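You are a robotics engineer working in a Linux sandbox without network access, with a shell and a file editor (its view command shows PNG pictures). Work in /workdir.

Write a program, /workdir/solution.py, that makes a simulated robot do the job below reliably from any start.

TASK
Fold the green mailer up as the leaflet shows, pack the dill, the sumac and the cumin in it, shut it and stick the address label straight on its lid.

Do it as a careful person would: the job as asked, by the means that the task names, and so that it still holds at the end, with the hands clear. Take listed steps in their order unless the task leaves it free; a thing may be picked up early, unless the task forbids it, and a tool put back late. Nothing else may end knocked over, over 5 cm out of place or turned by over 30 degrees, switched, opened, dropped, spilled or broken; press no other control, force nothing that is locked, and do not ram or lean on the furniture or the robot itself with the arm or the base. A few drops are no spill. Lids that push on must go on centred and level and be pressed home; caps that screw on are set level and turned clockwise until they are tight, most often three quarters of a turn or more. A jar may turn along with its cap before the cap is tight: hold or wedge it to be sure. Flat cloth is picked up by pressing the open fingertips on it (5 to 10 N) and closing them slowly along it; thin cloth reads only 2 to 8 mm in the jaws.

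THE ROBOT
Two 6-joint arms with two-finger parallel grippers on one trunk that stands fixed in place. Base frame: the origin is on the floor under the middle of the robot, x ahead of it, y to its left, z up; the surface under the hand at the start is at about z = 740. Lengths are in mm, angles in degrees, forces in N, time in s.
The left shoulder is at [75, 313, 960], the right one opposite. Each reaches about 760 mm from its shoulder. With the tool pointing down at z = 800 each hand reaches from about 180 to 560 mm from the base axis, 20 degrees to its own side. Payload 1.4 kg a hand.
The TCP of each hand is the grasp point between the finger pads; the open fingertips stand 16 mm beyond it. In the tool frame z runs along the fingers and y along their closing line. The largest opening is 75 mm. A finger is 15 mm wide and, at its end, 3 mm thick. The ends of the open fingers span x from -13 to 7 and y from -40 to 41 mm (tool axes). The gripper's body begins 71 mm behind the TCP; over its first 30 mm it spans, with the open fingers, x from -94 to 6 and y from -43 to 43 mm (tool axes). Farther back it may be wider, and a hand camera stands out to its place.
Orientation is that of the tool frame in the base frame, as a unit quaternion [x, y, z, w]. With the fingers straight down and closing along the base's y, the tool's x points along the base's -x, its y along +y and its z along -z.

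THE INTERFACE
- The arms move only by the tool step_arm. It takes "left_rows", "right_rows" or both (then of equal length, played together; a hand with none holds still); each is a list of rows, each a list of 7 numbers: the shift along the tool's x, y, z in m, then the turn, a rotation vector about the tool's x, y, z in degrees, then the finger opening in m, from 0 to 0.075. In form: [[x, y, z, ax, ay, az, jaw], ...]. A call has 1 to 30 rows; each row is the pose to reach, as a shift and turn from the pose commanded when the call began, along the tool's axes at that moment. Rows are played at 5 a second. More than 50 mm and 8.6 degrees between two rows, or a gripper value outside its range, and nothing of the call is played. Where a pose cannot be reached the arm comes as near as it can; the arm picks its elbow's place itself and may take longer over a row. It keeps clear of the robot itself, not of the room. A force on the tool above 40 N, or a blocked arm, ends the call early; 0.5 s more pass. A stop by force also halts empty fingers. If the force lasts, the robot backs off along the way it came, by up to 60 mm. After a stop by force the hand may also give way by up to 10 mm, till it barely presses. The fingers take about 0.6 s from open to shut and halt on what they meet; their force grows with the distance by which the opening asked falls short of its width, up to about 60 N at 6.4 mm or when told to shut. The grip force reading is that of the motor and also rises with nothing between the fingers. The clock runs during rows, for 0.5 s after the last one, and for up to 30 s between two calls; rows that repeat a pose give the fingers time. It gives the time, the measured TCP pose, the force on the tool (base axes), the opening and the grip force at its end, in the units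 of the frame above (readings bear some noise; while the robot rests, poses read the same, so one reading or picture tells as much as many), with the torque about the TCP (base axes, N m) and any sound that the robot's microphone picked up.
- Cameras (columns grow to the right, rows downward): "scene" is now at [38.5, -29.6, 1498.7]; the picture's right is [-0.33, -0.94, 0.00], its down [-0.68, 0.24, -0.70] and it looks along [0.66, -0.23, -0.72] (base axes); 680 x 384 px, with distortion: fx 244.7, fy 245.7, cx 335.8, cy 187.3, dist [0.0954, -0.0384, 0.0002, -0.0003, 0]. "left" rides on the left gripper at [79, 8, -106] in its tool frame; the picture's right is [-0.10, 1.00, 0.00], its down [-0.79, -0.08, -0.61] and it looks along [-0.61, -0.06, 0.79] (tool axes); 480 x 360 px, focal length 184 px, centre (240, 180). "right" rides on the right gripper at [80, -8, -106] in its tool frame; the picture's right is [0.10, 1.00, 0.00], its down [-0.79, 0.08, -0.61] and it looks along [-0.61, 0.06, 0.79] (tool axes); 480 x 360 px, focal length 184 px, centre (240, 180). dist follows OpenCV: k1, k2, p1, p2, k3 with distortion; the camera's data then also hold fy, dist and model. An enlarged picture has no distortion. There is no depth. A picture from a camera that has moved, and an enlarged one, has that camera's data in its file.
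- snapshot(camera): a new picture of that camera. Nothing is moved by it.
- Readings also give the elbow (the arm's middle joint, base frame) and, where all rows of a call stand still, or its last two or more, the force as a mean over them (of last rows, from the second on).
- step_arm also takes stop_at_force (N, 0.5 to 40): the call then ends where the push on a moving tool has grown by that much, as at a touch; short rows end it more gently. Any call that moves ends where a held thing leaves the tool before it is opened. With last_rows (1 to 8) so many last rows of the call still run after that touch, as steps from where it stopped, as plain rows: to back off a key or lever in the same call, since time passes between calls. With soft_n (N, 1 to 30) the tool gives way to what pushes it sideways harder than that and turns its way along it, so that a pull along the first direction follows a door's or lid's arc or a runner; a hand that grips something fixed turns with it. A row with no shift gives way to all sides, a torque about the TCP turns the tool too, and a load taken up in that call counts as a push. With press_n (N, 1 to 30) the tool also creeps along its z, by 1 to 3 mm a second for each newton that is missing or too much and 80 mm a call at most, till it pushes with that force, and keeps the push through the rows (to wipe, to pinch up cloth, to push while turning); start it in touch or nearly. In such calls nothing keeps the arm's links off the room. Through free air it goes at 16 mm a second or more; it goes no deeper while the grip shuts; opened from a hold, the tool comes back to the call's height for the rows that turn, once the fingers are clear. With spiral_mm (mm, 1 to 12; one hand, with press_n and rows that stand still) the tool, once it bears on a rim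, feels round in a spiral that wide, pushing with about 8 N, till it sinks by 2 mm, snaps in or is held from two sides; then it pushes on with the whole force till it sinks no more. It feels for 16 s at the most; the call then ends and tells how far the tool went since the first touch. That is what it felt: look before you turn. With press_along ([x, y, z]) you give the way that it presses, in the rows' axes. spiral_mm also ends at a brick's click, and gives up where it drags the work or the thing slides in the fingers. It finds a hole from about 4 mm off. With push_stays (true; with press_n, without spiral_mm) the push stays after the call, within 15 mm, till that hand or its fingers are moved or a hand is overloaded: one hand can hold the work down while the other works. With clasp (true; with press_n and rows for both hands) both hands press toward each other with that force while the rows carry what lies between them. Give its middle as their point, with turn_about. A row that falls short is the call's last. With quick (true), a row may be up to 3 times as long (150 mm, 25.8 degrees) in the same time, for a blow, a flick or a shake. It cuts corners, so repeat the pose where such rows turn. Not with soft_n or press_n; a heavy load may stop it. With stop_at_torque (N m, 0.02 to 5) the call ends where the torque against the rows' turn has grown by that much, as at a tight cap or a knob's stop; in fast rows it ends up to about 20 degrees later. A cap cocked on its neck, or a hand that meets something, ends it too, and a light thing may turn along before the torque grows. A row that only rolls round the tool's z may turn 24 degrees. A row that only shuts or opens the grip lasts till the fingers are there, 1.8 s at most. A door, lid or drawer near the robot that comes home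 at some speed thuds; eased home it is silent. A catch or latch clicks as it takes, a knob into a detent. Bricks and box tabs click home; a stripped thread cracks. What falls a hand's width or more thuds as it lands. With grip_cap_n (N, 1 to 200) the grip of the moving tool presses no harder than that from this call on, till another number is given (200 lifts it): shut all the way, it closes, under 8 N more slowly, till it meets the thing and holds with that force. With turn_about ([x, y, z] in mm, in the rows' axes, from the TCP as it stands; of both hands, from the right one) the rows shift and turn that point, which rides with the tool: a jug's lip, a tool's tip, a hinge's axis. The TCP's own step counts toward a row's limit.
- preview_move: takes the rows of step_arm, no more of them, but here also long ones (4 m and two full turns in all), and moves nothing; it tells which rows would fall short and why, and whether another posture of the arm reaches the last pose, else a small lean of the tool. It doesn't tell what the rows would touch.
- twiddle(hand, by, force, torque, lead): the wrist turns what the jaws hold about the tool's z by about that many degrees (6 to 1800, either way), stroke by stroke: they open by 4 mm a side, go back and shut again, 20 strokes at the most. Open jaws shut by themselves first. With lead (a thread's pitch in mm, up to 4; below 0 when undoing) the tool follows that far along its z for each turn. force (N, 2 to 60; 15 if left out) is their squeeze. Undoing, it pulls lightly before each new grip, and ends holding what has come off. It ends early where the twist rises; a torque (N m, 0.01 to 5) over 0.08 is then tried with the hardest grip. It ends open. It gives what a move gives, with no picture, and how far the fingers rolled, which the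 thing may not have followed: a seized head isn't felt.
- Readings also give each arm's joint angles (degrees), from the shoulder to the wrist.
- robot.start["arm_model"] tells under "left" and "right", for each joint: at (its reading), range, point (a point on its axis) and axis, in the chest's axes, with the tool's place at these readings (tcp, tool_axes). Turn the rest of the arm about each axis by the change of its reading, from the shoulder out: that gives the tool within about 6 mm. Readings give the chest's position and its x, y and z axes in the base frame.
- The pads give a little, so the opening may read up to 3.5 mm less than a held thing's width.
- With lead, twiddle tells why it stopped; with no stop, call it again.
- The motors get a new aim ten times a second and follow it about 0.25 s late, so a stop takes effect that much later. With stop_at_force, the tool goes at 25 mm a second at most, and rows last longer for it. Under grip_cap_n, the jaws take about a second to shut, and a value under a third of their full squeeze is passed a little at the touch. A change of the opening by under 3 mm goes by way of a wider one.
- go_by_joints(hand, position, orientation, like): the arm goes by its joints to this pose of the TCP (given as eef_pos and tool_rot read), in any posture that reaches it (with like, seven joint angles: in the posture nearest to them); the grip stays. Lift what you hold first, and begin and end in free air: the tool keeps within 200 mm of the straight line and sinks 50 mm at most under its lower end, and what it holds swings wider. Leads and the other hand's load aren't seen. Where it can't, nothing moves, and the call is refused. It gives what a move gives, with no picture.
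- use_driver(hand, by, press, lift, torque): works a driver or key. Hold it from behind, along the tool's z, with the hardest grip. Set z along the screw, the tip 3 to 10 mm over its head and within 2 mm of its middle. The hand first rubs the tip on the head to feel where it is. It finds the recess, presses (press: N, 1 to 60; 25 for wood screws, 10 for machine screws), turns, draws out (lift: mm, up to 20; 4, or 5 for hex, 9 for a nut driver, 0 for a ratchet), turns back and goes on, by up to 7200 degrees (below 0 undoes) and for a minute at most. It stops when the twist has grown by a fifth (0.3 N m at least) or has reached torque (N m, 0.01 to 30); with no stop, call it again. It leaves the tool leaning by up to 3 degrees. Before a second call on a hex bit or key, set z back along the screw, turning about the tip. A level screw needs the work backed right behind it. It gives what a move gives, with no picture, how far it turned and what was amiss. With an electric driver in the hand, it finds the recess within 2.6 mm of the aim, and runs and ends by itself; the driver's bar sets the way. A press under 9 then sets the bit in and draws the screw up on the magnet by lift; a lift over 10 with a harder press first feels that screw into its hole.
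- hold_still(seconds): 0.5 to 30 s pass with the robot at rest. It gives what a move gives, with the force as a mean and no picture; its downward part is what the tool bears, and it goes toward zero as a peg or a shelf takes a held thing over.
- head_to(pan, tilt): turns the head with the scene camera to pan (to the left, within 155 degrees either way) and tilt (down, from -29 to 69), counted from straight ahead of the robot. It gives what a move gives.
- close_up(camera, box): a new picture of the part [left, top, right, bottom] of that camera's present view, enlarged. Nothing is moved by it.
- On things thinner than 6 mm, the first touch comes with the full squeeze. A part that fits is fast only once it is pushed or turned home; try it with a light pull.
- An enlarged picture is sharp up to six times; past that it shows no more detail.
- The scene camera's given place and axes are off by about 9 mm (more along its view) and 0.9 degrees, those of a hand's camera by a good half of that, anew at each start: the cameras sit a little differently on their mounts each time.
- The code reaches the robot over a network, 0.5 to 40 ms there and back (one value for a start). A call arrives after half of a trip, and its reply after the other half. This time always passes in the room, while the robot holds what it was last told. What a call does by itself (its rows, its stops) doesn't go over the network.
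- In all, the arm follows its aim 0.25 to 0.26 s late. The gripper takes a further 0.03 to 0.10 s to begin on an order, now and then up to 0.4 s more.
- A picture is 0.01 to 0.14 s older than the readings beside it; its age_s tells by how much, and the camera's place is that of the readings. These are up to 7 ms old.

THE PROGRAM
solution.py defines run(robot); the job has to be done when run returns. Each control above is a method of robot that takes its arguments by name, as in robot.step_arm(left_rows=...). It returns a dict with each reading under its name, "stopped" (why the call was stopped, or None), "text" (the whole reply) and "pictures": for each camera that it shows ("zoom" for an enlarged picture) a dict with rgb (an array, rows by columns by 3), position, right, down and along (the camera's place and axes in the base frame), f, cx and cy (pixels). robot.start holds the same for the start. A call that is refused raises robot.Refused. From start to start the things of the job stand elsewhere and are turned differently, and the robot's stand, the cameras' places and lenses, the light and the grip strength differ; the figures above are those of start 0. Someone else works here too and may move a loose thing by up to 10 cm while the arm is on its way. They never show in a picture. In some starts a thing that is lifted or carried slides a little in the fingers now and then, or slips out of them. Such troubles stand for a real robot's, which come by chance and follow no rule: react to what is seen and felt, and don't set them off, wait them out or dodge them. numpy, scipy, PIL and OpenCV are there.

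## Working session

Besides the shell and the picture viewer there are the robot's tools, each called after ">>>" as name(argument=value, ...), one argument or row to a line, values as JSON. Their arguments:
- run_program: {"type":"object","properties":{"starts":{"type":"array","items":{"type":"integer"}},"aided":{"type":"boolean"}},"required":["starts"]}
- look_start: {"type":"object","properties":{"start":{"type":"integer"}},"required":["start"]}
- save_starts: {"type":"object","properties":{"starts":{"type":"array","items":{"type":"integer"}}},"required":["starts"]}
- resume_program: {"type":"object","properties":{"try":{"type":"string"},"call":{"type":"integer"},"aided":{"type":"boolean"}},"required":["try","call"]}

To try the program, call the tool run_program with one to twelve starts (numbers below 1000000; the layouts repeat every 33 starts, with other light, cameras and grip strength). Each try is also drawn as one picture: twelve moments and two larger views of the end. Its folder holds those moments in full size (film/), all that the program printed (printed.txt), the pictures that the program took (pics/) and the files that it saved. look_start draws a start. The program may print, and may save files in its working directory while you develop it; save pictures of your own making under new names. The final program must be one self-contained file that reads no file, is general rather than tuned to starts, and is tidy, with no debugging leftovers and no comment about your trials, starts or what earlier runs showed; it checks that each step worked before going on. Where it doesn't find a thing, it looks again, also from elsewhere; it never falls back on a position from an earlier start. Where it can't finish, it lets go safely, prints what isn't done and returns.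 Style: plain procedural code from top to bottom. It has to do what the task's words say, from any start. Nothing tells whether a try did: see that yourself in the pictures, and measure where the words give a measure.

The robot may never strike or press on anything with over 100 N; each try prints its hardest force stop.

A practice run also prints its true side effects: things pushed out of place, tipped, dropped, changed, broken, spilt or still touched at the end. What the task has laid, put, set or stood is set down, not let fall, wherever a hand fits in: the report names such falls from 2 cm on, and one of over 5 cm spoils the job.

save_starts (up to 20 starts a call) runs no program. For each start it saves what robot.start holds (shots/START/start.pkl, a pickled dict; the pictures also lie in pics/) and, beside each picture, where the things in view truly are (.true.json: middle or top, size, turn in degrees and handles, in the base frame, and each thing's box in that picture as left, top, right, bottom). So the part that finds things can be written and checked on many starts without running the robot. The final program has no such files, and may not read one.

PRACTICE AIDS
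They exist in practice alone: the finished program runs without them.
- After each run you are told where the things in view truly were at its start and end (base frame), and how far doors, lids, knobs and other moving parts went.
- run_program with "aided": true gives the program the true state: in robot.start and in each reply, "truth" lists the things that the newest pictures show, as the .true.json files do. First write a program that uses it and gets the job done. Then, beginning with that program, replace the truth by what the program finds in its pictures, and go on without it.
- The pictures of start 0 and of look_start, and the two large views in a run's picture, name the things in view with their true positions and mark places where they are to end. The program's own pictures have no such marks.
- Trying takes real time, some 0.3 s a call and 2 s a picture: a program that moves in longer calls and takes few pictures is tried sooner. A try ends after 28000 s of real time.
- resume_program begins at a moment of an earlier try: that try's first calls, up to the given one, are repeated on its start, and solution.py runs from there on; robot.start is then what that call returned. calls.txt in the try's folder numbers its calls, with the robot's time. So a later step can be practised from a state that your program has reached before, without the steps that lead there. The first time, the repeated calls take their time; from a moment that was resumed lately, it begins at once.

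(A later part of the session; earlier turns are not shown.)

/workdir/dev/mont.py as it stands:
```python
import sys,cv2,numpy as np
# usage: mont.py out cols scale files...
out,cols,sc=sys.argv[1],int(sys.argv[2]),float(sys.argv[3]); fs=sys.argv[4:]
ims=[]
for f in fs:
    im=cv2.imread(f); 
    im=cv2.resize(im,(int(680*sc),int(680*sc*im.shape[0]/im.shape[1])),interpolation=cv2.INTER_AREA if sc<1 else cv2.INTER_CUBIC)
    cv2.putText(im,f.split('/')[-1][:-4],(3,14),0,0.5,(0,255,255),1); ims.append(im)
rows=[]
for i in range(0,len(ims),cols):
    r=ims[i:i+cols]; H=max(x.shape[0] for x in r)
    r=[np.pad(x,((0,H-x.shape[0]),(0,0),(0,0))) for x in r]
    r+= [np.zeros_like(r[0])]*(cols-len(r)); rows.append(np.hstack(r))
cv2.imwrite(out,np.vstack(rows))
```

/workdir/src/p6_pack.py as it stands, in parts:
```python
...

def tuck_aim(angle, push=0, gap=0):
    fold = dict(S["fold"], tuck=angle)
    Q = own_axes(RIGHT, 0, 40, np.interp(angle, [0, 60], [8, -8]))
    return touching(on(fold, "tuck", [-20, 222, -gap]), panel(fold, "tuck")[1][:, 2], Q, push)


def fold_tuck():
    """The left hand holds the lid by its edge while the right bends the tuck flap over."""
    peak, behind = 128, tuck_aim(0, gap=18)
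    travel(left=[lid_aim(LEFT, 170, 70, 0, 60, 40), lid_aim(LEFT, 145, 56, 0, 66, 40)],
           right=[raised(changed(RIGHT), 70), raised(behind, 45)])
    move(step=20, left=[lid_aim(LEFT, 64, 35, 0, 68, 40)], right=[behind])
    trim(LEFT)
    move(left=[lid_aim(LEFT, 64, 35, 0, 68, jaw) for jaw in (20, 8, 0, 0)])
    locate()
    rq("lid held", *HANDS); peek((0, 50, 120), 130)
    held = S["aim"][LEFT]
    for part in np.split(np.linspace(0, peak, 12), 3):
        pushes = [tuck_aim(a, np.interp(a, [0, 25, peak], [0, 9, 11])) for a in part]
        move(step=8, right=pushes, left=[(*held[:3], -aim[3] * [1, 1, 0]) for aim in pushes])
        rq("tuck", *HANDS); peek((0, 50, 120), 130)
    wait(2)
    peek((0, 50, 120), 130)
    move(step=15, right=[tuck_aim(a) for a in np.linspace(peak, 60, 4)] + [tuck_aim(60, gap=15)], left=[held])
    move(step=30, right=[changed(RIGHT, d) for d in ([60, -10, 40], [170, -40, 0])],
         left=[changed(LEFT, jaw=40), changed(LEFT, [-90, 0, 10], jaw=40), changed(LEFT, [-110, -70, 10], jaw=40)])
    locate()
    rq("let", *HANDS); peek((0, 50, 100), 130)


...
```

```bash
cd /workdir; cat src/p5_fold.py
```

```text
# ---------------------------------------------------------------- folding

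STOP = 136  # the creases of the walls go no farther


def fingertip(P, Q, push=(0, 0, 0), place=None):
    """An aim that puts the lowest corner of the shut fingertips at the height of P."""
    corners = np.array([(x, y, 0) for x in (-7, 5) for y in (-3, 3)]) @ Q.T
    return pose(np.asarray(P, float) - corners[:, 2].min() * UP, Q, 0, push, place)


def drag_aim(hand, place, z, push):
    P = to_world([SIDE[hand] * 122, 0, z], place)
    Q = own_axes(hand, 0, 12, -np.clip((P[0] - 390) / 8, 0, 22))
    return fingertip([0, 0, z], Q, SQUARE.T @ push, [P[0], P[1], -90])


def drag(goal):
    """Slides the blank over the table with both hands' fingertips pressed on its side walls."""
    held, none, down = S["box"], np.zeros(3), -10 * UP
    travel(**{hand: [drag_aim(hand, held, z, none) for z in (110, 14)] for hand in HANDS})
    move(step=6, **{hand: [drag_aim(hand, held, CARD, none), drag_aim(hand, held, CARD, down)] for hand in HANDS})
    for _ in range(4):
        error, path = goal - S["box"], {}
        if (np.abs(error) < [3, 10, 2]).all():
            break
        for hand in HANDS:
            way = drag_aim(hand, held + error, CARD, none)[0] - drag_aim(hand, held, CARD, none)[0]
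            pull = 3.5 * way / max(np.linalg.norm(way), 12)
            path[hand] = [drag_aim(hand, held + error * t, CARD, down + pull) for t in (0, 0.33, 0.67, 1, 1)]
        move(step=10, **path)
        held, S["box"] = held + error, goal
        locate()
        log("dragged", S["box"] - goal)
    feet = {hand: np.r_[where(hand)[0][:2], S["aim"][hand][0][2]] for hand in HANDS}
    move(step=25, **{hand: [(feet[hand] + z * UP, S["aim"][hand][1], 0, push) for z, push in ((0, down), (4, none), (60, none))]
                     for hand in HANDS})
    locate()
    rq("off", *HANDS)


def edge_at(y):
    return S["edge"][0] + S["edge"][1] * y


def square_blank():
    """Lays the blank square to the robot, with its front wall over the table's edge."""
    y = np.clip(S["box"][1], -40, 40)
    goal = np.array([max(min(edge_at(y) + 68, 345), edge_at(y) + 25), y, -90 - np.degrees(S["edge"][1])])
    log("edge", S["edge"], "goal", goal)
    drag(goal)


def peak_for(rest):
    """How far a crease has to be bent and held to stay at rest."""
    return 18 + rest / 0.66


def lever_aim(angle, loaded, x=-52):
    """The left hand's slanted finger under the tuck flap, with the back wall at that angle."""
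    fold = {"back": angle, "lid": loaded * np.interp(angle, [0, 25, 100], [0, 11, 6])}
    P = on(fold, "tuck", [x, 200, -5 - 18 * max(0, cos(angle + 14))])
    far = np.clip((to_world(P)[0] - 545) / 2.5, 0, 16)
    return pose(P, grip_axes(-90, -55, -far), 0, 2 * loaded * panel(fold, "tuck")[1][:, 2])


def lever_lid(start, peak, seconds=4):
    """Bends the back wall to peak by the tuck flap, lets it spring back and draws the finger out."""
    move(step=18, left=[lever_aim(angle, 1) for angle in np.linspace(start, peak, 9)])
    wait(seconds)
    rq("peak", *HANDS); peek(); scene_zoom(to_world([0, 50, 20]), 50); angs()
    low = 0.66 * (peak - 18) - 10
    move(step=25, left=[lever_aim(angle, 0) for angle in np.linspace(peak, low, 6)] + [lever_aim(low, 0, -150)])


def raise_lid():
    """Tips the blank over the table's edge, gets a finger under the tuck flap and lifts the back wall by it."""
    edge = edge_at(S["box"][1]) - S["box"][0]
    spot, press = np.array([25, max(edge - 22, -91), CARD]), grip_axes(0, 5, 18 if S["box"][0] < 330 else 0)
    beside = lever_aim(16, 0, -150)
    travel(right=[fingertip(spot + z * UP, press) for z in (60, 10)],
           left=[(beside[0] + 70 * UP, *beside[1:]), beside])
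    trim(RIGHT)
    move(step=2.5, right=[fingertip(spot, press), fingertip(spot + [0, 1, -0.38 * (edge - spot[1])], press)])
    rq("tipped", RIGHT)
    move(step=25, left=[lever_aim(16, 0)])
    move(step=5, right=[fingertip(spot + 14 * UP, press)])
    spot, pin = np.array([55, max(5, edge + 48), CARD]), grip_axes(0, 33, 0)
    move(right=[fingertip(spot + z * UP, pin) for z in (55, 25)])
    move(step=5, right=[fingertip(spot, pin), fingertip(spot, pin, -22 * UP)])
    locate()
    rq("pinned", *HANDS)
    lever_lid(20, 80)
    move(step=20, right=[fingertip(spot, pin), fingertip(spot + [20, -10, 60], pin)])
    locate()
    rq("raised", *HANDS)


def working_place():
    y = np.clip(S["box"][1], -40, 40)
    return np.array([max(372, edge_at(y) + 50), y, -90])


def move_back():
    drag(working_place())


def wall_grip(x, tilt, angle, jaw, lean, push=(0, 0, 0), out=0):
    """A hand on the front wall, which stands at angle to the table while the base is tipped back by tilt."""
    crease = np.array([x, 46.5 - 93 * cos(tilt), CARD / 2 + 93 * sin(tilt)])
    Q = turn(90 - angle, 0, 0) @ grip_axes(0 if lean > 0 else 180, lean)
    return pose(crease + 24 * np.array([0, -cos(angle), sin(angle)]) - out * Q[:, 2], Q, jaw, push)


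def raise_front():
    """Presses the lid down, which lifts the front wall off the table, takes that wall and folds it up."""
    tilt, press = S["fold"]["back"], own_axes(LEFT, -20, 20, -15)
    lid = [fingertip(on({"back": angle}, "lid", [-25, 128, CARD + gap]), press)
           for angle, gap in ((tilt, 60), (tilt, 14), *((a, 1) for a in np.linspace(tilt, 0, 5)))]
    travel(left=lid[:2], right=[pose([120, -70, 190], grip_axes(0, 10, -20), 70)])
    move(step=10, left=lid[2:] + [fingertip([-25, 128, CARD], press, -8 * UP)])
    rq("pressed", LEFT); peek()
    start = max(tilt, 56)
    grip = wall_grip(40, tilt, tilt, 70, 5)[0], wall_grip(40, tilt, start, 70, 5)[1], 70, np.zeros(3)
    travel(right=[(grip[0] - 55 * grip[1][:, 2], *grip[1:])])
    move(step=15, right=[grip])
    move(right=[changed(RIGHT, jaw=jaw) for jaw in (50, 30, 15, 0, 0)])
    rq("gripped", *HANDS); peek()
    move(step=25, left=[fingertip([-25, 128, CARD], press), fingertip([-60, 120, 60], press), fingertip([-190, 60, 110], press)])
    move(step=10, right=[wall_grip(40, tilt * (1 - t), start + (80 - start) * t, 0, 5, -5 * t * UP) for t in np.linspace(0.1, 1, 6)])
    rq("down", RIGHT)
    move(right=[wall_grip(40, 0, angle, 0, 5, -9 * UP) for angle in (85, 95, 105, 110)])
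    wait(3)
    rq("over", RIGHT); peek()
    move(right=[wall_grip(40, 0, angle, 0, 5, -4 * UP) for angle in (100, 85, 75)])
    move(right=[wall_grip(40, 0, 75, jaw, 5) for jaw in (30, 60)] + [wall_grip(40, 0, 75, 60, 5, out=45)])
    locate()
    rq("let", RIGHT)


def touching(P, normal, Q, push=0):
    """An aim that brings the shut fingertips against a panel at its point P and pushes along the normal."""
    corners = np.array([(x, y, 0) for x in (-7, 5) for y in (-3, 3)]) @ Q.T
    return pose(P - (corners @ normal).max() * normal, Q, 0, push * normal)


def crease_front():
    """The left hand pins the base while the right lays the front wall far over it."""
    spot, pin, Q = np.array([-35, 16, CARD]), own_axes(LEFT, -90, 30, -8), own_axes(RIGHT, 0, 30, -8)

    def aim(angle, push, gap=0):
        fold = {"front": angle}
        return touching(on(fold, "front", [30, -87, -gap]), panel(fold, "front")[1][:, 2], Q, push)

    start, peak = S["fold"]["front"], STOP + 6
    behind = aim(start, 0, 22)
    travel(left=[fingertip(spot + z * UP, pin) for z in (90, 14)], right=[(behind[0] + 70 * UP, *behind[1:]), behind])
    move(step=5, left=[fingertip(spot, pin), fingertip(spot, pin, -24 * UP)])
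    rq("pinned", *HANDS)
    move(step=10, right=[aim(a, np.interp(a, [start, 110], [0, 7.5])) for a in np.linspace(start, peak, 10)])
    wait(4)
    rq("creased", *HANDS); peek()
    move(step=15, right=[aim(a, 0) for a in np.linspace(peak, 80, 5)] + [aim(80, 0, 10)])
    move(step=25, left=[fingertip(spot + d, pin) for d in ([0, 0, 0], [0, 0, 65], [-150, -20, 110])],
         right=[changed(RIGHT, d) for d in ([0, 0, 0], [20, 0, 70], [120, 20, 90])])
    locate()
    rq("let", *HANDS)


def crease_back():
    """The right hand holds the right flap down while the left lays the lid far over the base."""
    Q, start = grip_axes(-90), S["fold"]["back"] - 10
    beside = lever_aim(start, 0, -150)
    travel(right=[pose([182, 15, z], Q, 34) for z in (110, 16)], left=[(beside[0] + 30 * UP, *beside[1:]), beside])
    move(step=6, right=[pose([182, 15, CARD], Q, 34), pose([182, 15, CARD], Q, 34, -24 * UP)])
    move(step=25, left=[lever_aim(start, 0)])
    rq("held", *HANDS)
    lever_lid(start + 5, STOP + 5, 8)
    see("back")
    tip, R = S["aim"][LEFT][:2]
    move(step=35, right=[pose(P, Q, 34) for P in ([182, 15, CARD], [185, 0, 60], [185, -50, 110])],
         left=[changed(LEFT, [-50, 0, 0]), changed(LEFT, [-50, -60, -10]), pose([-185, -50, 110], own_axes(LEFT, -60, 20, -10), 0)])
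    locate()
    rq("let", *HANDS); see("back")


def front_grip(hand, jaw, x=60, z=26, push=0):
    """A hand astride the upright front wall."""
    return pose([SIDE[hand] * x, -46.5, z], own_axes(hand, 0, 28, -2), jaw, -push * UP)


def hold_front(hand, x=60, z=26):
    """Takes the front wall and presses the mailer on the table with it."""
    travel(**{hand: [front_grip(hand, 45, x + 25, 100), front_grip(hand, 45, x + 12, 62)]})
    move(step=15, **{hand: [front_grip(hand, 45, x, z)]})
    trim(hand)
    move(**{hand: [front_grip(hand, jaw, x, z) for jaw in (25, 10, 0, 0)] + [front_grip(hand, 0, x, z, 14)]})
    locate()
    rq("hold", hand)


def let_go(hand):
    move(**{hand: [changed(hand, push=(0, 0, 0))] + [changed(hand, jaw=jaw, push=(0, 0, 0)) for jaw in (20, 40, 40)]})
    move(step=25, **{hand: [changed(hand, [SIDE[hand] * x, 0, z]) for x, z in ((15, 50), (80, 80))]})


# How the pushing hand is held (camera, lean outward, lean to the lid) as an ear turns from -10 to 150 degrees.
EAR_TOOL = {"back": [(-90, 38, 8), (-90, 42, -5), (-85, 42, -24), (-40, 37, -27), (-5, 33, -24), (0, 28, -24)],
            "front": [(10, 22, -18), (10, 28, -15), (0, 32, -14), (0, 36, -8), (0, 38, 0), (0, 38, 0)]}


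def ear_aim(hand, wall, angle, push=0, gap=0):
    name = f"{hand} {wall} ear"
    fold = {wall: S["fold"][wall], name: angle}
    tool = [np.interp(angle, np.linspace(-10, 150, 6), column) for column in np.transpose(EAR_TOOL[wall])]
    P = on(fold, name, [SIDE[hand] * 118, 62 if wall == "back" else -60, -gap])
    return touching(P, panel(fold, name)[1][:, 2], own_axes(hand, *tool), push)


def fold_ear(hand, wall):
    start, peak = S["fold"].get(f"{hand} {wall} ear", 0), 158 if wall == "back" else 138
    behind = ear_aim(hand, wall, start, gap=20)
    out = to_world([SIDE[hand], 0, 0]) - to_world([0, 0, 0])
    travel(**{hand: [(behind[0] + 45 * out + z * UP, *behind[1:]) for z in (80, 10)] + [behind]})
    trim(hand)
    rq("behind", hand)
    move(step=10, **{hand: [ear_aim(hand, wall, a, 2.5) for a in np.linspace(start, 86, 6)]})
    rq("half", hand); peek()
    move(step=10, **{hand: [ear_aim(hand, wall, a, 2.5) for a in np.linspace(86, peak, 6)[1:]]})
    wait(3)
    rq("peak", *HANDS); peek()
    move(step=20, **{hand: [ear_aim(hand, wall, a) for a in np.linspace(peak, 70, 4)]})
    move(step=30, **{hand: [changed(hand, [SIDE[hand] * x, 0, z]) for x, z in ((30, 10), (70, 80))]})
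    locate()
    rq("let", hand)


def other(hand):
    return LEFT if hand == RIGHT else RIGHT


def fold_ears(hand):
    hold_front(other(hand))
    for wall in ("back", "front"):
        fold_ear(hand, wall)


def left_ears():
    fold_ears(LEFT)
    let_go(RIGHT)
    locate()


def right_ears():
    fold_ears(RIGHT)


def end_grip(hand, jaw, y=7, z=7, lean=0, push=0):
    """A hand astride the mailer's end."""
    return pose([SIDE[hand] * 89.5, y, z], own_axes(hand, -90, lean, -33), jaw, -push * UP)


def hold_ears():
    """Takes both ears of the right end in one pinch and draws them down, which stands both walls upright."""
    hand = RIGHT
    travel(right=[end_grip(hand, 40, -25, 100), end_grip(hand, 40, 8, 55)])
    move(step=15, right=[end_grip(hand, 40, 20, 26)])
    trim(hand)
    move(right=[end_grip(hand, jaw, 20, 26) for jaw in (20, 8, 0, 0, 0)], grip_cap_n=5)
    rq("one", hand); see("back")
    move(step=4, right=[end_grip(hand, 0, 12, 14), end_grip(hand, 0, 10, 10)])
    rq("drawn", hand); see("back")
    move(right=[end_grip(hand, 25, 10, 10), end_grip(hand, 25, 8, 16)])
    trim(hand)
    see("back")
    move(right=[end_grip(hand, jaw, 8, 16) for jaw in (8, 0, 0, 0)])
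    rq("both", hand); see("back")
    move(step=3, right=[end_grip(hand, 0, 5, 8), end_grip(hand, 0, 5, 7)])
    rq("drawn", hand); see("back")
    move(right=[end_grip(hand, 0, 5, 7, push=6)] * 2, grip_cap_n=200)
    let_go(LEFT)
    locate()
    rq("held", hand); see("back", "front")


def side_aim(hand, P, lean, jaw, push=(0, 0)):
    """The hand at a side wall with the tip of its upper finger at P, which is given as (outward, up)."""
    Q = own_axes(hand, -90, lean, -np.interp(lean, [0, 37, 50], [24, 22, 10]))
    across = Q[:, 1] * np.sign(Q[0, 1]) * SIDE[hand]
    return pose([SIDE[hand] * P[0], -12, P[1]] + across * jaw / 2, Q, jaw, [SIDE[hand] * push[0], 0, push[1]])


def flap_aim(hand, angle, load):
    """The upper finger under the straight side flap, which stands at angle."""
    P = np.array([93, 1.4]) + 96 * np.array([cos(angle), sin(angle)]) + 4 * np.array([sin(angle), -cos(angle)])
    P[1] = max(P[1], 6)
    return side_aim(hand, P, 50, np.interp(angle, [20, 75], [0, 56]), load * np.array([-sin(angle), cos(angle)]))


def roll_aim(hand, roll, load):
    """The upper finger on the inner wall, rolled over by that angle, and the lower one beside the outer wall."""
    fold = {"right outer": 90, "right top": min(roll, 90), "right inner": max(roll - 90, 0)}
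    P = on(fold, "right inner", [189, 0, -np.interp(roll, [0, 40], [2, 0])])[::2]
    knots = [0, 30, 60, 90, 120, 150, 180]
    lean, jaw = (np.interp(roll, knots, v) for v in ([50, 50, 46, 37, 21, 6, 0], [56, 62, 67, 60, 46, 29, 9]))
    return side_aim(hand, P, lean, jaw, load * np.array([-max(cos(roll), 0), -sin(roll)]))


def raised(aim, height):
    return (aim[0] + height * UP, *aim[1:])


def roll_side(hand):
    holder, height = other(hand), 60
    tip, R = S["aim"][holder][:2]
    grip = (tip, R, 0, np.zeros(3))
    tilt = turn(*to_world([0, -3 * SIDE[holder], 0]) - to_world([0, 0, 0]))
    move(step=20, **{holder: [grip, raised(grip, height + 3)]})
    travel(**{hand: [raised(side_aim(hand, P, lean, 0), height) for P, lean in (((215, 60), 40), ((228, 15), 50), ((228, -14), 50))]})
    rq("lifted", *HANDS)
    move(step=15, **{hand: [raised(flap_aim(hand, 0, 0), height - 20)]})
    move(step=10, **{holder: [(tip + height * UP, tilt @ R, 0, np.zeros(3))], hand: [raised(flap_aim(hand, 12, 2), height)]})
    rq("under", *HANDS); peek((SIDE[hand] * 100, 0, 60), 130)
    steps = list(zip(np.linspace(20, 90, 8), height * np.array([1, 1, 0.8, 0.6, 0.4, 0.2, 0.05, 0])))
    move(step=12, **{hand: [raised(flap_aim(hand, a, 2), z) for a, z in steps],
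                     holder: [(tip + z * UP, tilt @ R, 0, -6 * UP * (z == 0)) for a, z in steps]})
    locate()
    rq("up", *HANDS); see("back", "front")
    move(step=6, **{hand: [roll_aim(hand, r, 4.5) for r in np.linspace(0, 180, 19)]})
    rq("rolled", *HANDS); peek((SIDE[hand] * 80, 0, 40), 90)
    for _ in range(2):
        move(step=2, **{hand: [changed(hand, [0, 0, -4])]})
        rq("press", hand); peek((SIDE[hand] * 80, 0, 40), 90)
    move(**{hand: [changed(hand, jaw=jaw, push=(0, 0, 0)) for jaw in (12, 20, 30)]})
    rq("open", hand); peek((SIDE[hand] * 80, 0, 40), 90); see("back", "front")


def roll_left():
    roll_side(LEFT)


def leave_end(hand):
    """Opens the fingers and lifts them off the mailer's end."""
    move(**{hand: [changed(hand, jaw=jaw, push=(0, 0, 0)) for jaw in (10, 20, 30, 30)]})
    move(step=25, **{hand: [changed(hand, d) for d in ([0, -22, 55], [SIDE[hand] * 40, -35, 85])]})


def change_hands():
    locate()
    move(step=8, left=[end_grip(LEFT, 30, -4, 14)])
    trim(LEFT)
    move(left=[end_grip(LEFT, jaw, -4, 14) for jaw in (20, 10, 0, 0)])
    leave_end(RIGHT)
    locate()
    rq("changed", *HANDS); see("back", "front")


def roll_right():
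    roll_side(RIGHT)


def free_box():
    leave_end(RIGHT)
    leave_end(LEFT)
    travel(left=[parked(LEFT)], right=[parked(RIGHT)])
    locate()
    peek(); see("back", "front", "left inner", "right inner"); log(true_angles())
```

```bash
cd /workdir; cat src/p2_see.py src/p4_ready.py; cat dev/build.py dev/l.sh
```

```text
# ---------------------------------------------------------------- cameras

def project(cam, P):
    d = np.asarray(P, float) - cam["position"]
    depth = np.maximum(d @ cam["along"], 1.0)
    a, b = d @ cam["right"] / depth, d @ cam["down"] / depth
    if "dist" in cam:
        k1, k2, p1, p2, k3 = cam["dist"]
        r = np.minimum(a * a + b * b, 2.5)
        g = 1 + k1 * r + k2 * r ** 2 + k3 * r ** 3
        a, b = a * g + 2 * p1 * a * b + p2 * (r + 2 * a * a), b * g + p1 * (r + 2 * b * b) + 2 * p2 * a * b
    return np.stack([cam["cx"] + cam["f"] * a, cam["cy"] + cam.get("fy", cam["f"]) * b], -1)


def sample(image, uv):
    uv = (uv - 0.5).astype(np.float32)
    return cv2.remap(image, uv[..., 0], uv[..., 1], cv2.INTER_LINEAR, borderMode=cv2.BORDER_CONSTANT)


def axes_of(cam):
    return np.column_stack([cam["right"], cam["down"], cam["along"]])


def placed(cam, position, axes):
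    return dict(cam, position=position, right=axes[:, 0], down=axes[:, 1], along=axes[:, 2])


def shifted(cam, x):
    return placed(cam, cam["position"] + x[:3], turn(*x[3:]) @ axes_of(cam))


def scene_view():
    S["wide"] = S["robot"].snapshot(camera="scene")["pictures"]["scene"]
    return shifted(S["wide"], S["head"])


def scene_zoom(P, radius):
    """An enlarged picture from the head of what lies within radius of the point P."""
    cam = shifted(S["wide"], S["head"])
    height, width = cam["rgb"].shape[:2]
    u, v = project(cam, P)
    down = min(height / 2, radius * cam["f"] / np.linalg.norm(P - cam["position"]))
    across = down * width / height
    u, v = np.clip(u, across, width - across), np.clip(v, down, height - down)
    reply = S["robot"].close_up(camera="scene", box=[int(u - across), int(v - down), int(u + across), int(v + down)])
    note_picture(reply)
    return shifted(reply["pictures"]["zoom"], S["head"])


def hand_view(hand):
    cam = S["robot"].snapshot(camera=hand)["pictures"][hand]
    return on_hand(hand, cam, joints(hand)), cam


def on_hand(hand, cam, q, cal=None):
    """The hand's camera where the calibration puts it."""
    cal = S["cal"][hand] if cal is None else cal
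    p, R = true_chain(hand, q, cal)[:2]
    offset, axes = S["mount"][hand]
    return placed(cam, p + R @ (offset + cal[12:15]), R @ turn(*cal[15:18]) @ axes)


def from_above(cam, z, scale):
    """The picture laid flat at height z: rows run along x and columns along y, from (100, -700) on."""
    x, y = np.meshgrid(np.arange(100, 900, scale), np.arange(-700, 700, scale), indexing="ij")
    return sample(cam["rgb"], project(cam, np.stack([x, y, np.full_like(x, z)], -1).astype(float))).astype(np.float32)


def greenness(rgb):
    return (rgb[..., 1] - rgb[..., 0]) / (rgb[..., 1] + rgb[..., 0] + 10)


# ---------------------------------------------------------------- the flat blank

CARD = 2.8
HALF_OUTLINE = [
    [(0, -87.5), (5.5, -89), (9.5, -93), (11, -98.5), (89.5, -98.5), (89.5, -96.5), (106, -96), (131, -81),
     (131, -52.5), (127.5, -49)],
    [(131, -47.7), (145.7, -47.7), (145.7, -43.5), (202.5, -40.5), (202.5, -12)],
    [(202.5, 12), (202.5, 40.5), (145.7, 43.5), (145.7, 47.7), (131, 47.7)],
    [(127.5, 49), (131, 52.5), (131, 81.5), (106, 96.5), (96, 96.7)],
    [(94, 104.5), (100, 108), (112, 119), (125, 139), (125, 166), (82.5, 181), (82.5, 188)],
    [(77, 189), (77, 213), (75.3, 221.5), (70.7, 228.3), (64, 232.8), (56, 234.5), (0, 234.5)]]


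def blank_polygon():
    half = np.array([p for part in HALF_OUTLINE for p in part], float)
    both = np.vstack([half, half[::-1] * [-1, 1]])
    return np.c_[both, np.zeros(len(both))]


def blank_outline():
    """Points along the blank's rim and their outward normals."""
    points, normals = [], []
    for part in HALF_OUTLINE:
        for a, b in zip(np.array(part[:-1], float), np.array(part[1:], float)):
            count, d = int(np.linalg.norm(b - a) / 5), unit(b - a)
            for k in range(count):
                x, y = a + (b - a) * (k + 0.5) / count
                points += [(x, y, 0), (-x, y, 0)]
                normals += [(d[1], -d[0], 0), (-d[1], -d[0], 0)]
    return np.array(points), np.array(normals)


def find_rim(cam, place, reach):
    """Looks for the blank's rim within reach pixels of where it is expected.

    Gives the rim points (box frame) that were found, their pixels and the rim's normals in the picture.
    """
    P, N = blank_outline()
    P[:, 2] = np.where(((to_box(cam["position"], place) - P) * N).sum(1) > 0, 0, CARD)
    height, width = cam["rgb"].shape[:2]
    uv = project(cam, to_world(P, place))
    along = project(cam, to_world(P + np.cross(UP, N), place)) - uv
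    normal = along[:, ::-1] * [1, -1] / (np.linalg.norm(along, axis=1)[:, None] + 1e-9)
    normal *= np.sign(((project(cam, to_world(P + N, place)) - uv) * normal).sum(1))[:, None]
    s = np.arange(-reach - 5, reach + 5.1, 0.5)
    profile = sample(cam["rgb"].astype(np.float32), uv[:, None] + s[None, :, None] * normal[:, None])
    red, green = profile[..., 0], greenness(profile)
    lit = profile[..., 1] > 45
    if lit.sum() < 200:
        return P[:0], uv[:0], normal[:0]
    table, card = np.percentile(green[lit], [15, 85])
    k = np.arange(10, len(s) - 10)
    fits = (np.maximum(green[:, k - 6], green[:, k - 10]) > table + 0.55 * (card - table))
    fits &= (green[:, k + 5] < table + 0.3 * (card - table)) & (red[:, k + 5] > 1.3 * red[:, k - 6])
    score = (red[:, k + 2] - red[:, k - 2]) * fits
    best, i = (score * (1 - 0.5 * np.abs(s[k]) / (reach + 1))).argmax(1), np.arange(len(P))
    near = k[best][:, None] + np.arange(-3, 4)
    weight = np.maximum(red[i[:, None], near + 1] - red[i[:, None], near - 1], 0) ** 2 + 1e-6
    found = uv + ((weight * s[near]).sum(1) / weight.sum(1))[:, None] * normal
    ok = (score[i, best] > 8) & (found > 6).all(1) & (found < [width - 6, height - 6]).all(1)
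    ok &= (to_world(P, place) - cam["position"]) @ cam["along"] > 30
    return P[ok], found[ok], normal[ok]


def fit_camera(cam, place, reaches):
    """The camera's shift and turn that lay the blank's rim on the picture, and how many points agree."""
    x, agree = np.zeros(6), 0
    for reach in reaches:
        P, found, normal = find_rim(shifted(cam, x), place, reach)
        if len(P) < 20:
            return x, 0

        def misfit(x):
            return ((project(shifted(cam, x), to_world(P, place)) - found) * normal).sum(1)

        prior = np.array([0.03, 0.03, 0.03, 0.1, 0.1, 0.1]) * reach / 25
        x = least_squares(lambda x: np.r_[misfit(x), x * prior], x, loss="cauchy", f_scale=max(0.4, reach / 6)).x
        agree = (np.abs(misfit(x)) < 1).sum()
    return x, agree


def fit_blank(cam, place, reaches):
    """The place of the flat blank near a guess, and how many rim points agree."""
    place, agree = np.array(place, float), 0
    for reach in reaches:
        P, found, normal = find_rim(cam, place, reach)
        if len(P) < 20:
            return place, 0

        def misfit(x):
            return ((project(cam, to_world(P, x)) - found) * normal).sum(1)

        place = least_squares(misfit, place, loss="cauchy", f_scale=max(0.4, reach / 6)).x
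        agree = (np.abs(misfit(place)) < 1).sum()
    return place, agree


def search_blank(cam):
    """The rough place of the flat blank anywhere on the table, and the share of it that looks green."""
    top = from_above(cam, TABLE, 4)
    green = greenness(top)
    table = np.median(green[top[..., 1] > 60])
    mask = ((green > table + 0.16) & (top[..., 1] > 30)).astype(np.float32)
    mask = cv2.copyMakeBorder(mask, 65, 65, 65, 65, cv2.BORDER_CONSTANT)
    best = (-1, None)
    for yaw in range(-180, 180, 4):
        shape = np.zeros((131, 131), np.float32)
        corners = (blank_polygon() @ turn(0, 0, yaw).T)[:, 1::-1] / 4 + 65
        cv2.fillPoly(shape, [np.round(corners * 16).astype(np.int32)], 1, shift=4)
        weights = (2 * shape - cv2.dilate(shape, np.ones((9, 9)))) / shape.sum()
        _, share, _, (column, row) = cv2.minMaxLoc(cv2.matchTemplate(mask, weights, cv2.TM_CCORR))
        if share > best[0]:
            best = share, np.array([100 + 4.0 * row, -700 + 4.0 * column, yaw])
    return best[1], best[0]


def find_table_edge(cam, near):
    """The table's front edge as x = a + b y, from the step in brightness on the robot's side of the place near."""
    x, y = np.meshgrid(np.arange(150, near[0] - 40, 1.0), np.arange(-280, 281, 10.0) + near[1])
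    rgb = sample(cam["rgb"].astype(np.float32), project(cam, np.stack([x, y, np.full_like(x, TABLE)], -1)))
    bright = np.log(cv2.blur(rgb[..., 0], (3, 1)) + 10)
    rise = np.clip(bright[:, 6:] - bright[:, :-6], 0, 0.5) * (bright[:, 6:] > np.percentile(bright[:, -30:], 60) - 0.5)
    best = (-1, None)
    for slope in np.arange(-0.3, 0.301, 0.004):
        columns = np.arange(rise.shape[1]) + np.round(slope * (y[:, :1] - near[1])).astype(int)
        inside = (columns >= 0) & (columns < rise.shape[1])
        score = (np.take_along_axis(rise, np.clip(columns, 0, rise.shape[1] - 1), 1) * inside).mean(0)
        score = np.convolve(score, [0.2] * 5, "same")
        if score.max() > best[0]:
            best = score.max(), np.array([153 + score.argmax() - slope * near[1], slope])
    return best[1], best[0]


# ---------------------------------------------------------------- calibration of an arm

def fingertips(hand, shots):
    """The pixels of the two open fingertips in the hand's camera."""
    image = np.percentile([cam["rgb"][..., 1] for cam, _, _ in shots], 75, axis=0).astype(np.float32)
    cam, tips = placed(shots[0][0], *S["mount"][hand]), []
    for y in (-38.5, 38.5):
        guess = project(cam, [5, y, TIP])
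        along = unit(guess - project(cam, [0, y, 0]))
        across = np.array([-along[1], along[0]])
        s, t = np.meshgrid(np.arange(-30, 22, 0.25), np.arange(-24, 24, 0.25), indexing="ij")
        patch = sample(image, guess + s[..., None] * along + t[..., None] * across)
        dark = patch < (np.percentile(patch[:40], 15) + np.percentile(patch[-60:], 30)) / 2
        labels = cv2.connectedComponents(dark.astype(np.uint8))[1]
        finger = labels == np.bincount(labels[:8][dark[:8]], minlength=2).argmax()
        end = np.nonzero(finger.sum(1) >= 8)[0].max()
        tips.append(guess + s[end, 0] * along + t[0][finger[end - 4]].mean() * across)
    return np.array(tips)


def fit_arm(hand, shots, tips=None):
    """Fits the arm's calibration to where the blank shows its camera to have been. Gives each shot's misfit."""
    spread = np.r_[[3] * 6, 12, 12, 4, [1] * 3, [4] * 3, [0.5] * 3, [0.4] * 3]
    usual = np.r_[np.zeros(18), 0.4, 0, 0]
    offset, axes = S["mount"][hand]

    def misfits(cal):
        out = []
        for cam, q, seen in shots:
            guess = on_hand(hand, cam, q, cal)
            spin = turn_of(axes_of(seen) @ axes_of(guess).T)
            slip = seen["position"] + 150 * seen["along"] - guess["position"] - 150 * guess["along"]
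            out.append(np.r_[slip, 4 * spin])
        return np.array(out)

    def residuals(cal):
        out = np.r_[(misfits(cal) * weights[:, None]).ravel(), 0.7 * (cal - usual) / spread]
        if tips is None:
            return out
        cam = placed(shots[0][0], offset + cal[12:15], turn(*cal[15:18]) @ axes)
        return np.r_[out, 3 * (project(cam, [[5.8, -38.5, 15.3], [5.8, 38.5, 15.3]]) - tips).ravel()]

    cal, weights = S["cal"][hand], np.ones(len(shots))
    for _ in range(2 if tips is None else 5):
        r = residuals(cal)
        J = np.array([(residuals(cal + 0.01 * e) - r) / 0.01 for e in np.eye(len(cal))]).T
        cal = cal - np.linalg.lstsq(J, r, rcond=None)[0]
        weights = 1 / np.sqrt(1 + (misfits(cal) ** 2).sum(1) / 9)
    S["cal"][hand] = cal
    return np.linalg.norm(misfits(cal), axis=1)


# ---------------------------------------------------------------- getting ready

SIDE = {LEFT: -1, RIGHT: 1}
SQUARE = turn(0, 0, -90)
SURVEY = [(0, 10, 0, 60, 30, 120), (-45, 20, -10, 40, -10, 90), (-90, 0, -15, 0, 0, 70), (-130, 15, -10, -50, 0, 80),
          (-90, 45, 0, 30, 10, 90), (-90, 55, -10, -40, 60, 90), (-45, 0, -30, 0, 40, 80), (0, 0, -35, 40, 20, 80),
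          (0, 35, 0, 120, 40, 80), (20, 20, -20, 100, 120, 70), (50, 15, 0, 60, 80, 80), (0, 0, 15, 40, -40, 70)]


def own_axes(hand, camera, lean_out=0, lean_y=0):
    """Tool axes in the box frame, given as for the right hand and mirrored for the left."""
    return grip_axes(camera if hand == RIGHT else 180 - camera, SIDE[hand] * lean_out, lean_y)


def parked(hand, jaw=75):
    return np.array([290, -SIDE[hand] * 400, 930.0]), SQUARE @ own_axes(hand, -40), jaw, np.zeros(3)


def settle(hand):
    """Sends the arm by its joints to its aim, so that the commanded pose is known exactly."""
    p, R = command(hand, S["aim"][hand])
    S["reply"] = S["robot"].go_by_joints(hand=hand, position=p.tolist(),
                                         orientation=Rotation.from_matrix(R).as_quat().tolist())
    S["sent"][hand] = p, R


def wake_up():
    start = S["robot"].start
    S.update(reply=start, head=np.zeros(6), box=np.array([400, 0, -90.0]),
             model={}, cal={}, mount={}, sent={}, aim={}, q={}, lead={}, bias={}, fold={})
    for hand in HANDS:
        S["model"][hand] = arm_model(start, hand)
        S["cal"][hand] = np.r_[np.zeros(18), 0.4, 0, 0]
        (p, R), cam = reading(hand), start["pictures"][hand]
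        S["mount"][hand] = R.T @ (cam["position"] - p), R.T @ axes_of(cam)
        take_over(hand, 75)
    S["reply"] = S["robot"].head_to(pan=0, tilt=62)
    move(step=45, left=[parked(LEFT)], right=[parked(RIGHT)])
    for hand in HANDS:
        settle(hand)


def find_flat_blank():
    cam = scene_view()
    place, share = search_blank(cam)
    if share < 0.4:
        raise Trouble("the flat mailer was not found")
    S["box"] = fit_blank(cam, place, (8, 4, 3))[0]
    zoom = scene_zoom(to_world([0, 60, 0]), 200)
    S["box"] = fit_blank(zoom, S["box"], (20, 10, 5, 3))[0]
    return zoom


def survey():
    """Finds the blank, and sets the head's camera right by the blank's known size."""
    zoom = find_flat_blank()
    S["head"] = S["head"] + fit_camera(zoom, S["box"], (6, 4, 3))[0]
    S["edge"] = find_table_edge(shifted(S["wide"], S["head"]), S["box"])[0]
    note_frame()


def calibration_shot(hand, shots):
    cam, raw = hand_view(hand)
    x, agree = fit_camera(cam, S["box"], (40, 25, 12, 6, 3, 3) if len(shots) < 4 else (18, 10, 5, 3))
    if agree > 60:
        shots.append((raw, joints(hand), shifted(cam, x)))
        fit_arm(hand, shots)


def finish_calibration(hand, shots):
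    misfit = fit_arm(hand, shots, fingertips(hand, shots))
    log(hand, len(misfit), misfit.mean(), misfit.max(), S["cal"][hand][12:15])


def calibrate_arms():
    """Each hand looks at the blank from many sides, which shows where its readings are off."""
    middle = np.array([np.clip(S["box"][0], 385, 430), np.clip(S["box"][1], -60, 60), -90])
    for hand in HANDS:
        shots = []
        for camera, lean_out, lean_y, x, y, z in SURVEY:
            aim = pose([SIDE[hand] * x, y, z], own_axes(hand, camera, lean_out, lean_y), 75, place=middle)
            if solve(hand, aim[0], aim[1], S["q"][hand])[1] < 1:
                move(step=45, **{hand: [aim, aim]})
                calibration_shot(hand, shots)
        finish_calibration(hand, shots)
        move(step=45, **{hand: [parked(hand)]})
"""build.py stage1,stage2,... [run folder prefix:mark]  -> solution.py (dev build)"""
import sys,glob,pickle,py_compile,os
os.chdir('/workdir')
src=''.join(open(f).read() for f in sorted(glob.glob('src/p[0-8]*.py')))+open('src/aids.py').read()
if os.path.exists('src/x.py'): src+='\n\n'+open('src/x.py').read()
res=None
if len(sys.argv)>2:
    d,m=sys.argv[2].split(':'); d=sorted(glob.glob('runs/%s*'%d))[-1]; res=pickle.load(open('%s/mark_%s.pkl'%(d,m),'rb'))
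    print('resume try',d.split('/')[1],'call',res[0])
st=sys.argv[1]
if '..' in st or st=='all':
    ns={}; exec(src,ns); names=[f.__name__ for f in ns['STEPS']]
    out=[]
    for s in st.split(','):
        if s=='all': out+=names
        elif '..' in s:
            a,b=s.split('..'); out+=names[names.index(a) if a else 0:names.index(b)+1 if b else None]
        else: out.append(s)
    st=','.join(out)
src+='\n\ndef run(robot):\n    dev_run(robot, [%s], %r)\n'%(st,res)
open('solution.py','w').write(src); py_compile.compile('solution.py'); os.system('date')
#!/bin/bash
# l.sh [from-mark] [cols] [scale]: logs of the last run's tries, montage of their pictures
cd /workdir; date; n=$(ls runs | tail -1 | cut -d_ -f1)
for d in runs/${n}_*; do echo "##### $d"; python3 - "$d" "$1" <<'P'
import re,sys
s=open(sys.argv[1]+'/log.txt').read()
if sys.argv[2] and 'MARK '+sys.argv[2] in s: s=s[s.index('=== MARK '+sys.argv[2]):]
s=re.sub(r'\n {4,}',' | ',s); s=re.sub(r' +',' ',s).replace('[ ','[').replace(' ]',']'); s=re.sub(r'(\d)\.(?=[ \]])',r'\1',s).replace('-0 ','0 ').replace('-0]','0]')
print('\n'.join(l[:600] for l in s.split('\n')))
P
done
fs=$(for d in runs/${n}_*; do ls $d/pics/*.png | grep -v -E '/000_' | grep -E "${PAT:-zoom}" | tail -${N:-4}; done); [ -n "$fs" ] && python3 dev/mont.py /tmp/m.png ${2:-4} ${3:-0.6} $fs
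```

```bash
cd /workdir; cat dev/mock2.py dev/mockx.py dev/chk.py; ls runs | tail -8; ls runs/004_start1/pics | head -20
```

```text
"""dry run of the dev build on a kinematic stand-in: mock2.py start [start ...]"""
import sys
src=open('/workdir/dev/mock.py').read().split("if __name__")[0]; exec(src)
LAY=pickle.load(open('/workdir/dev/layouts.pkl','rb'))
class M2(Mock):
    def go_by_joints(s,hand,position,orientation): s.c[hand]=(np.array(position),Rot.from_quat(orientation).as_matrix()); return s.reply()
os.makedirs('/tmp/mock',exist_ok=True); os.chdir('/tmp/mock')
for st in map(int,sys.argv[1:]):
    os.system('rm -f *'); ns={}; exec(open('/workdir/solution.py').read(),ns); m=M2(st); del m.start['truth']; m.r.pop('truth'); Z=ns['S']
    def survey(): Z['box']=LAY[st]['place'].astype(float); Z['edge']=np.array([LAY[st]['edge'][0],0.]); Z['wide']=m.start['pictures']['scene']
    def nop(*a,**k): pass
    ns['survey']=survey
    for k in('calibration_shot','finish_calibration','locate_flat','locate','rq','peek','hpeek','trim'): ns[k]=nop
    def mark(name): print('  --',name,m.n) if len(sys.argv)==2 else 0
    ns['mark']=mark
    if os.path.exists('/workdir/dev/mockx.py'): exec(open('/workdir/dev/mockx.py').read())
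    print('START',st); ns['run'](m); print('calls',m.n,'clock',round(m.r['clock']),flush=True)
    os.system('grep -A12 -E "Traceback|File " log.txt | tail -12; grep -E "UNREACH|TROUBLE" log.txt | head -8')
def both(**k): return {h+' '+n.replace('_',' '):v for h in ('left','right') for n,v in k.items()}
AFTER={'raise_lid':{'back':43},'raise_front':{'front':60},'crease_front':{'front':80},'crease_back':{'back':79},
 'hold_ears':{'back':85,'front':87},'fold_tuck':{'tuck':72},'right_wing':{'right wing':85},'left_wing':{'left wing':85},'shut':{'lid':90,'tuck':90,'left wing':90,'right wing':90}}
for _h in ('left','right'): AFTER['roll_'+_h]={_h+' outer':90,_h+' top':82,_h+' inner':98,_h+' back ear':90,_h+' front ear':90}
def mark(name):
    if len(sys.argv)==2: print('  --',name,m.n,round(m.r['clock']))
    Z['fold'].update(AFTER.get(name,{}))
ns['mark']=mark
ns['see']=nop; ns['angs']=nop; ns['scene_zoom']=nop; ns['true_angles']=lambda:{'lwt':90,'rwt':90}
def find_tins(): return {n:np.array(LAY[st]['T'][n]['centre'])-[0,0,11] for n in ns['TINS']}
ns['find_tins']=find_tins
def wrap_(name,after):
    f=ns[name]
    def g(*a,**k): r=f(*a,**k); after(*a,**k); return r
    ns[name]=g
wrap_('fold_ear',lambda h,w:Z['fold'].update({h+' '+w+' ear':84}))
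wrap_('drag',lambda goal:Z.update(box=np.array(goal)))
_travel=ns['travel']; _step=m.step_arm; SHORT={v:k for k,v in ns['LONG'].items()}
def travel(**p):
    m.free=list(p); _travel(**p); m.free=None
m.free=None; ns['travel']=travel
def card(h,p,R,j):
    B=ns['frame'](Z['box'])[1]
    D=[d for d in dists({SHORT[k]:v for k,v in Z['fold'].items()},{h[0].upper():(ns['to_box'](p+16*R[:,2]),B.T@R,j)},3) if d[2]!='table']
    return D[0] if D else None
m.card=card
"""offline checks with the real code base: exec this file"""
import sys,pickle,glob,builtins
sys.path.insert(0,'/workdir/dev')
import geo
for f in sorted(glob.glob('/workdir/src/p[0-8]*.py'))+['/workdir/src/aids.py']: exec(open(f).read())
log=print
def note_miss(*a): pass
_st=pickle.load(open('/workdir/shots/27/start.pkl','rb'))
S.update(reply=_st,model={h:arm_model(_st,h) for h in HANDS},cal={h:np.r_[np.zeros(18),.4,0,0] for h in HANDS},box=np.array([372,20,-90.]),fold={},edge=np.array([270,0.]))
SHORT={v:k for k,v in LONG.items()}
def ik(h,aim):
    best=None; d=aim[0]-S['model'][h]['point'][0]; a=np.degrees(np.arctan2(d[1],d[0]))
    for j6 in(0,-80,80):
        q,e=solve(h,aim[0],aim[1],np.array([a,40,90,45,90,j6]))
        if best is None or e<best[1]: best=(q,e)
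        if e<.2: break
    return best
def caps(h,q):
    P,Q,p,ax=true_chain(h,q); w=P+Q@[-44,0,-110]; s=np.sign((p[5]-p[4])@ax[4]) or 1
    return [('fore',p[2],p[3],38),('wrist',p[3],p[4],45),('yawm',p[4]-ax[4]*30,p[4]+ax[4]*80*s,35),('roll',p[5],w,34),('camc',P+Q@[-20,0,-125],P+Q@[88,0,-118],24),('bodyc',P+Q@[-70,0,-90],P+Q@[-20,0,-90],40)]
def segpts(a,b): return a+np.linspace(0,1,10)[:,None]*(b-a)
def cardpts(A):
    out={}
    for k,(p,R) in geo.panel_poses(A).items():
        V=geo.BP[k][::2]; out[k]=p+np.vstack([segpts(a,b) for a in V for b in V])@R.T
    return out
def check(fold,lim=18,show=None,**aims):
    A={SHORT.get(k,k):v for k,v in fold.items()}; B=frame(S['box'])[1]
    H={h[0].upper():(to_box(a[0]),B.T@a[1],a[2]) for h,a in aims.items()}
    D=geo.dists(A,H,lim); seen={}
    for x,a,b in D: seen.setdefault((a[0],a[1:4] in('tip',),b[0] if b[0] in 'LR' else b),'%s-%s %.0f'%(a,b,x))
    out=list(seen.values()); C={}; CP=cardpts(A)
    for h,a in aims.items():
        q,e=ik(h,a); C[h]=caps(h,q)
        if e>1: out.append('%s IK %.0f %s'%(h,e,q.round(0)))
        for n,u,v,r in C[h]:
            P=segpts(u,v); g=np.linalg.norm(np.maximum(np.c_[P[:,0]-160,np.abs(P[:,1])-440,P[:,2]-880],0),axis=1).min()-r
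            if g<12: out.append('%s-platform %.0f'%(h[0]+n,g))
            if n in('camc','bodyc'): continue
            g=min((np.linalg.norm(to_box(P)[:,None]-V,axis=2).min()-r,k) for k,V in CP.items())
            if g[0]<lim+12: out.append('%s-%s %.0f'%(h[0]+n,g[1],g[0]))
    if len(C)==2:
        g=min((np.linalg.norm(segpts(a[1],a[2])[:,None]-segpts(b[1],b[2]),axis=2).min()-a[3]-b[3],a[0],b[0]) for a in C[LEFT] for b in C[RIGHT])
        if g[0]<40: out.append('arms %.0f %s %s'%g)
    if show is not None: show.append(geo.draw(A,H))
    return ', '.join(out)
037_start27
038_start27
039_start27
040_start27
041_start27
042_start27
043_start27
044_start27
000_left.json
000_left.png
000_right.json
000_right.png
000_scene.json
000_scene.png
002_scene.json
002_scene.png
003_zoom.json
003_zoom.png
004_zoom.json
004_zoom.png
005_zoom.json
005_zoom.png
006_zoom.json
006_zoom.png
007_zoom.json
007_zoom.png
009_zoom.json
009_zoom.png
```

```bash
cd /workdir; sed -i 's/right=\[raised(changed(RIGHT), 70), raised(behind, 45)\])/right=[raised(changed(RIGHT), 40), tuck_aim(0, gap=18, x=130)])/; s/^def tuck_aim(angle, push=0, gap=0):/def tuck_aim(angle, push=0, gap=0, x=-20):/; s/on(fold, "tuck", \[-20, 222, -gap\])/on(fold, "tuck", [x, 222, -gap])/' src/p6_pack.py; python3 dev/build.py all; python3 dev/mock2.py 27 | grep -v 'wrist wrist' | tail -22; python3 dev/mont.py /tmp/m.png 2 1 runs/004_start1/pics/006_zoom.png runs/004_start1/pics/007_zoom.png runs/004_start1/pics/005_zoom.png runs/004_start1/pics/004_zoom.png
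```

```text
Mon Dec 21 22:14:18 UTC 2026
  -- left_ears 80 216
  -- right_ears 93 252
call 102 arms 13 bodyc wrist row 2
call 103 arms 13 bodyc wrist row 0
  -- hold_ears 103 268
  -- roll_left 112 288
call 116 right body 13 camc row 5
  -- change_hands 116 294
  -- roll_right 125 312
call 129 left body 7 camc row 4
  -- free_box 130 321
  -- pack 154 370
  -- fold_tuck 162 388
  -- right_wing 174 409
  -- left_wing 186 429
calls 186 clock 429
Traceback (most recent call last):
  File "<string>", line 1358, in dev_run
  File "<string>", line 1196, in shut
KeyError: 'lid'

UNREACH left [-174.   -15.9   98.6] [ -12.3   33.3  113.5   65.4   26.  -116. ] 8.0
```

View /tmp/m.png

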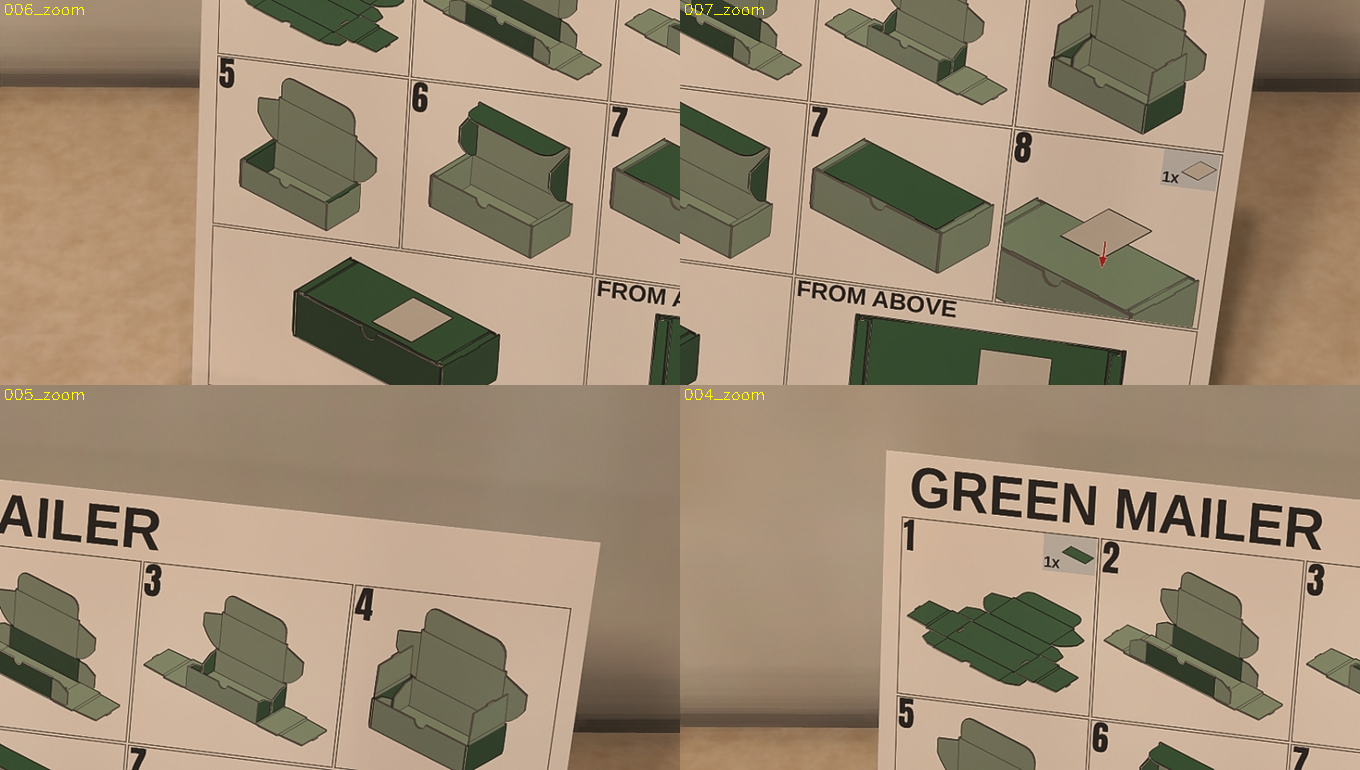

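```bash
cd /workdir; sed -i "s/'raise_lid':{'back':43}/'raise_lid':{'back':43,'lid':0}/" dev/mockx.py; python3 dev/mock2.py 27 | grep -v 'wrist wrist' | tail -8; python3 dev/build.py change_hands..shut 043_start27:click_left
```

```text
  -- free_box 130 321
  -- pack 154 370
  -- fold_tuck 162 388
  -- right_wing 174 409
  -- left_wing 186 429
  -- shut 196 454
calls 196 clock 454
UNREACH left [-174.   -15.9   98.6] [ -12.3   33.3  113.5   65.4   26.  -116. ] 8.0
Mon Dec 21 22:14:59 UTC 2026
resume try 043_start27 call 194
```

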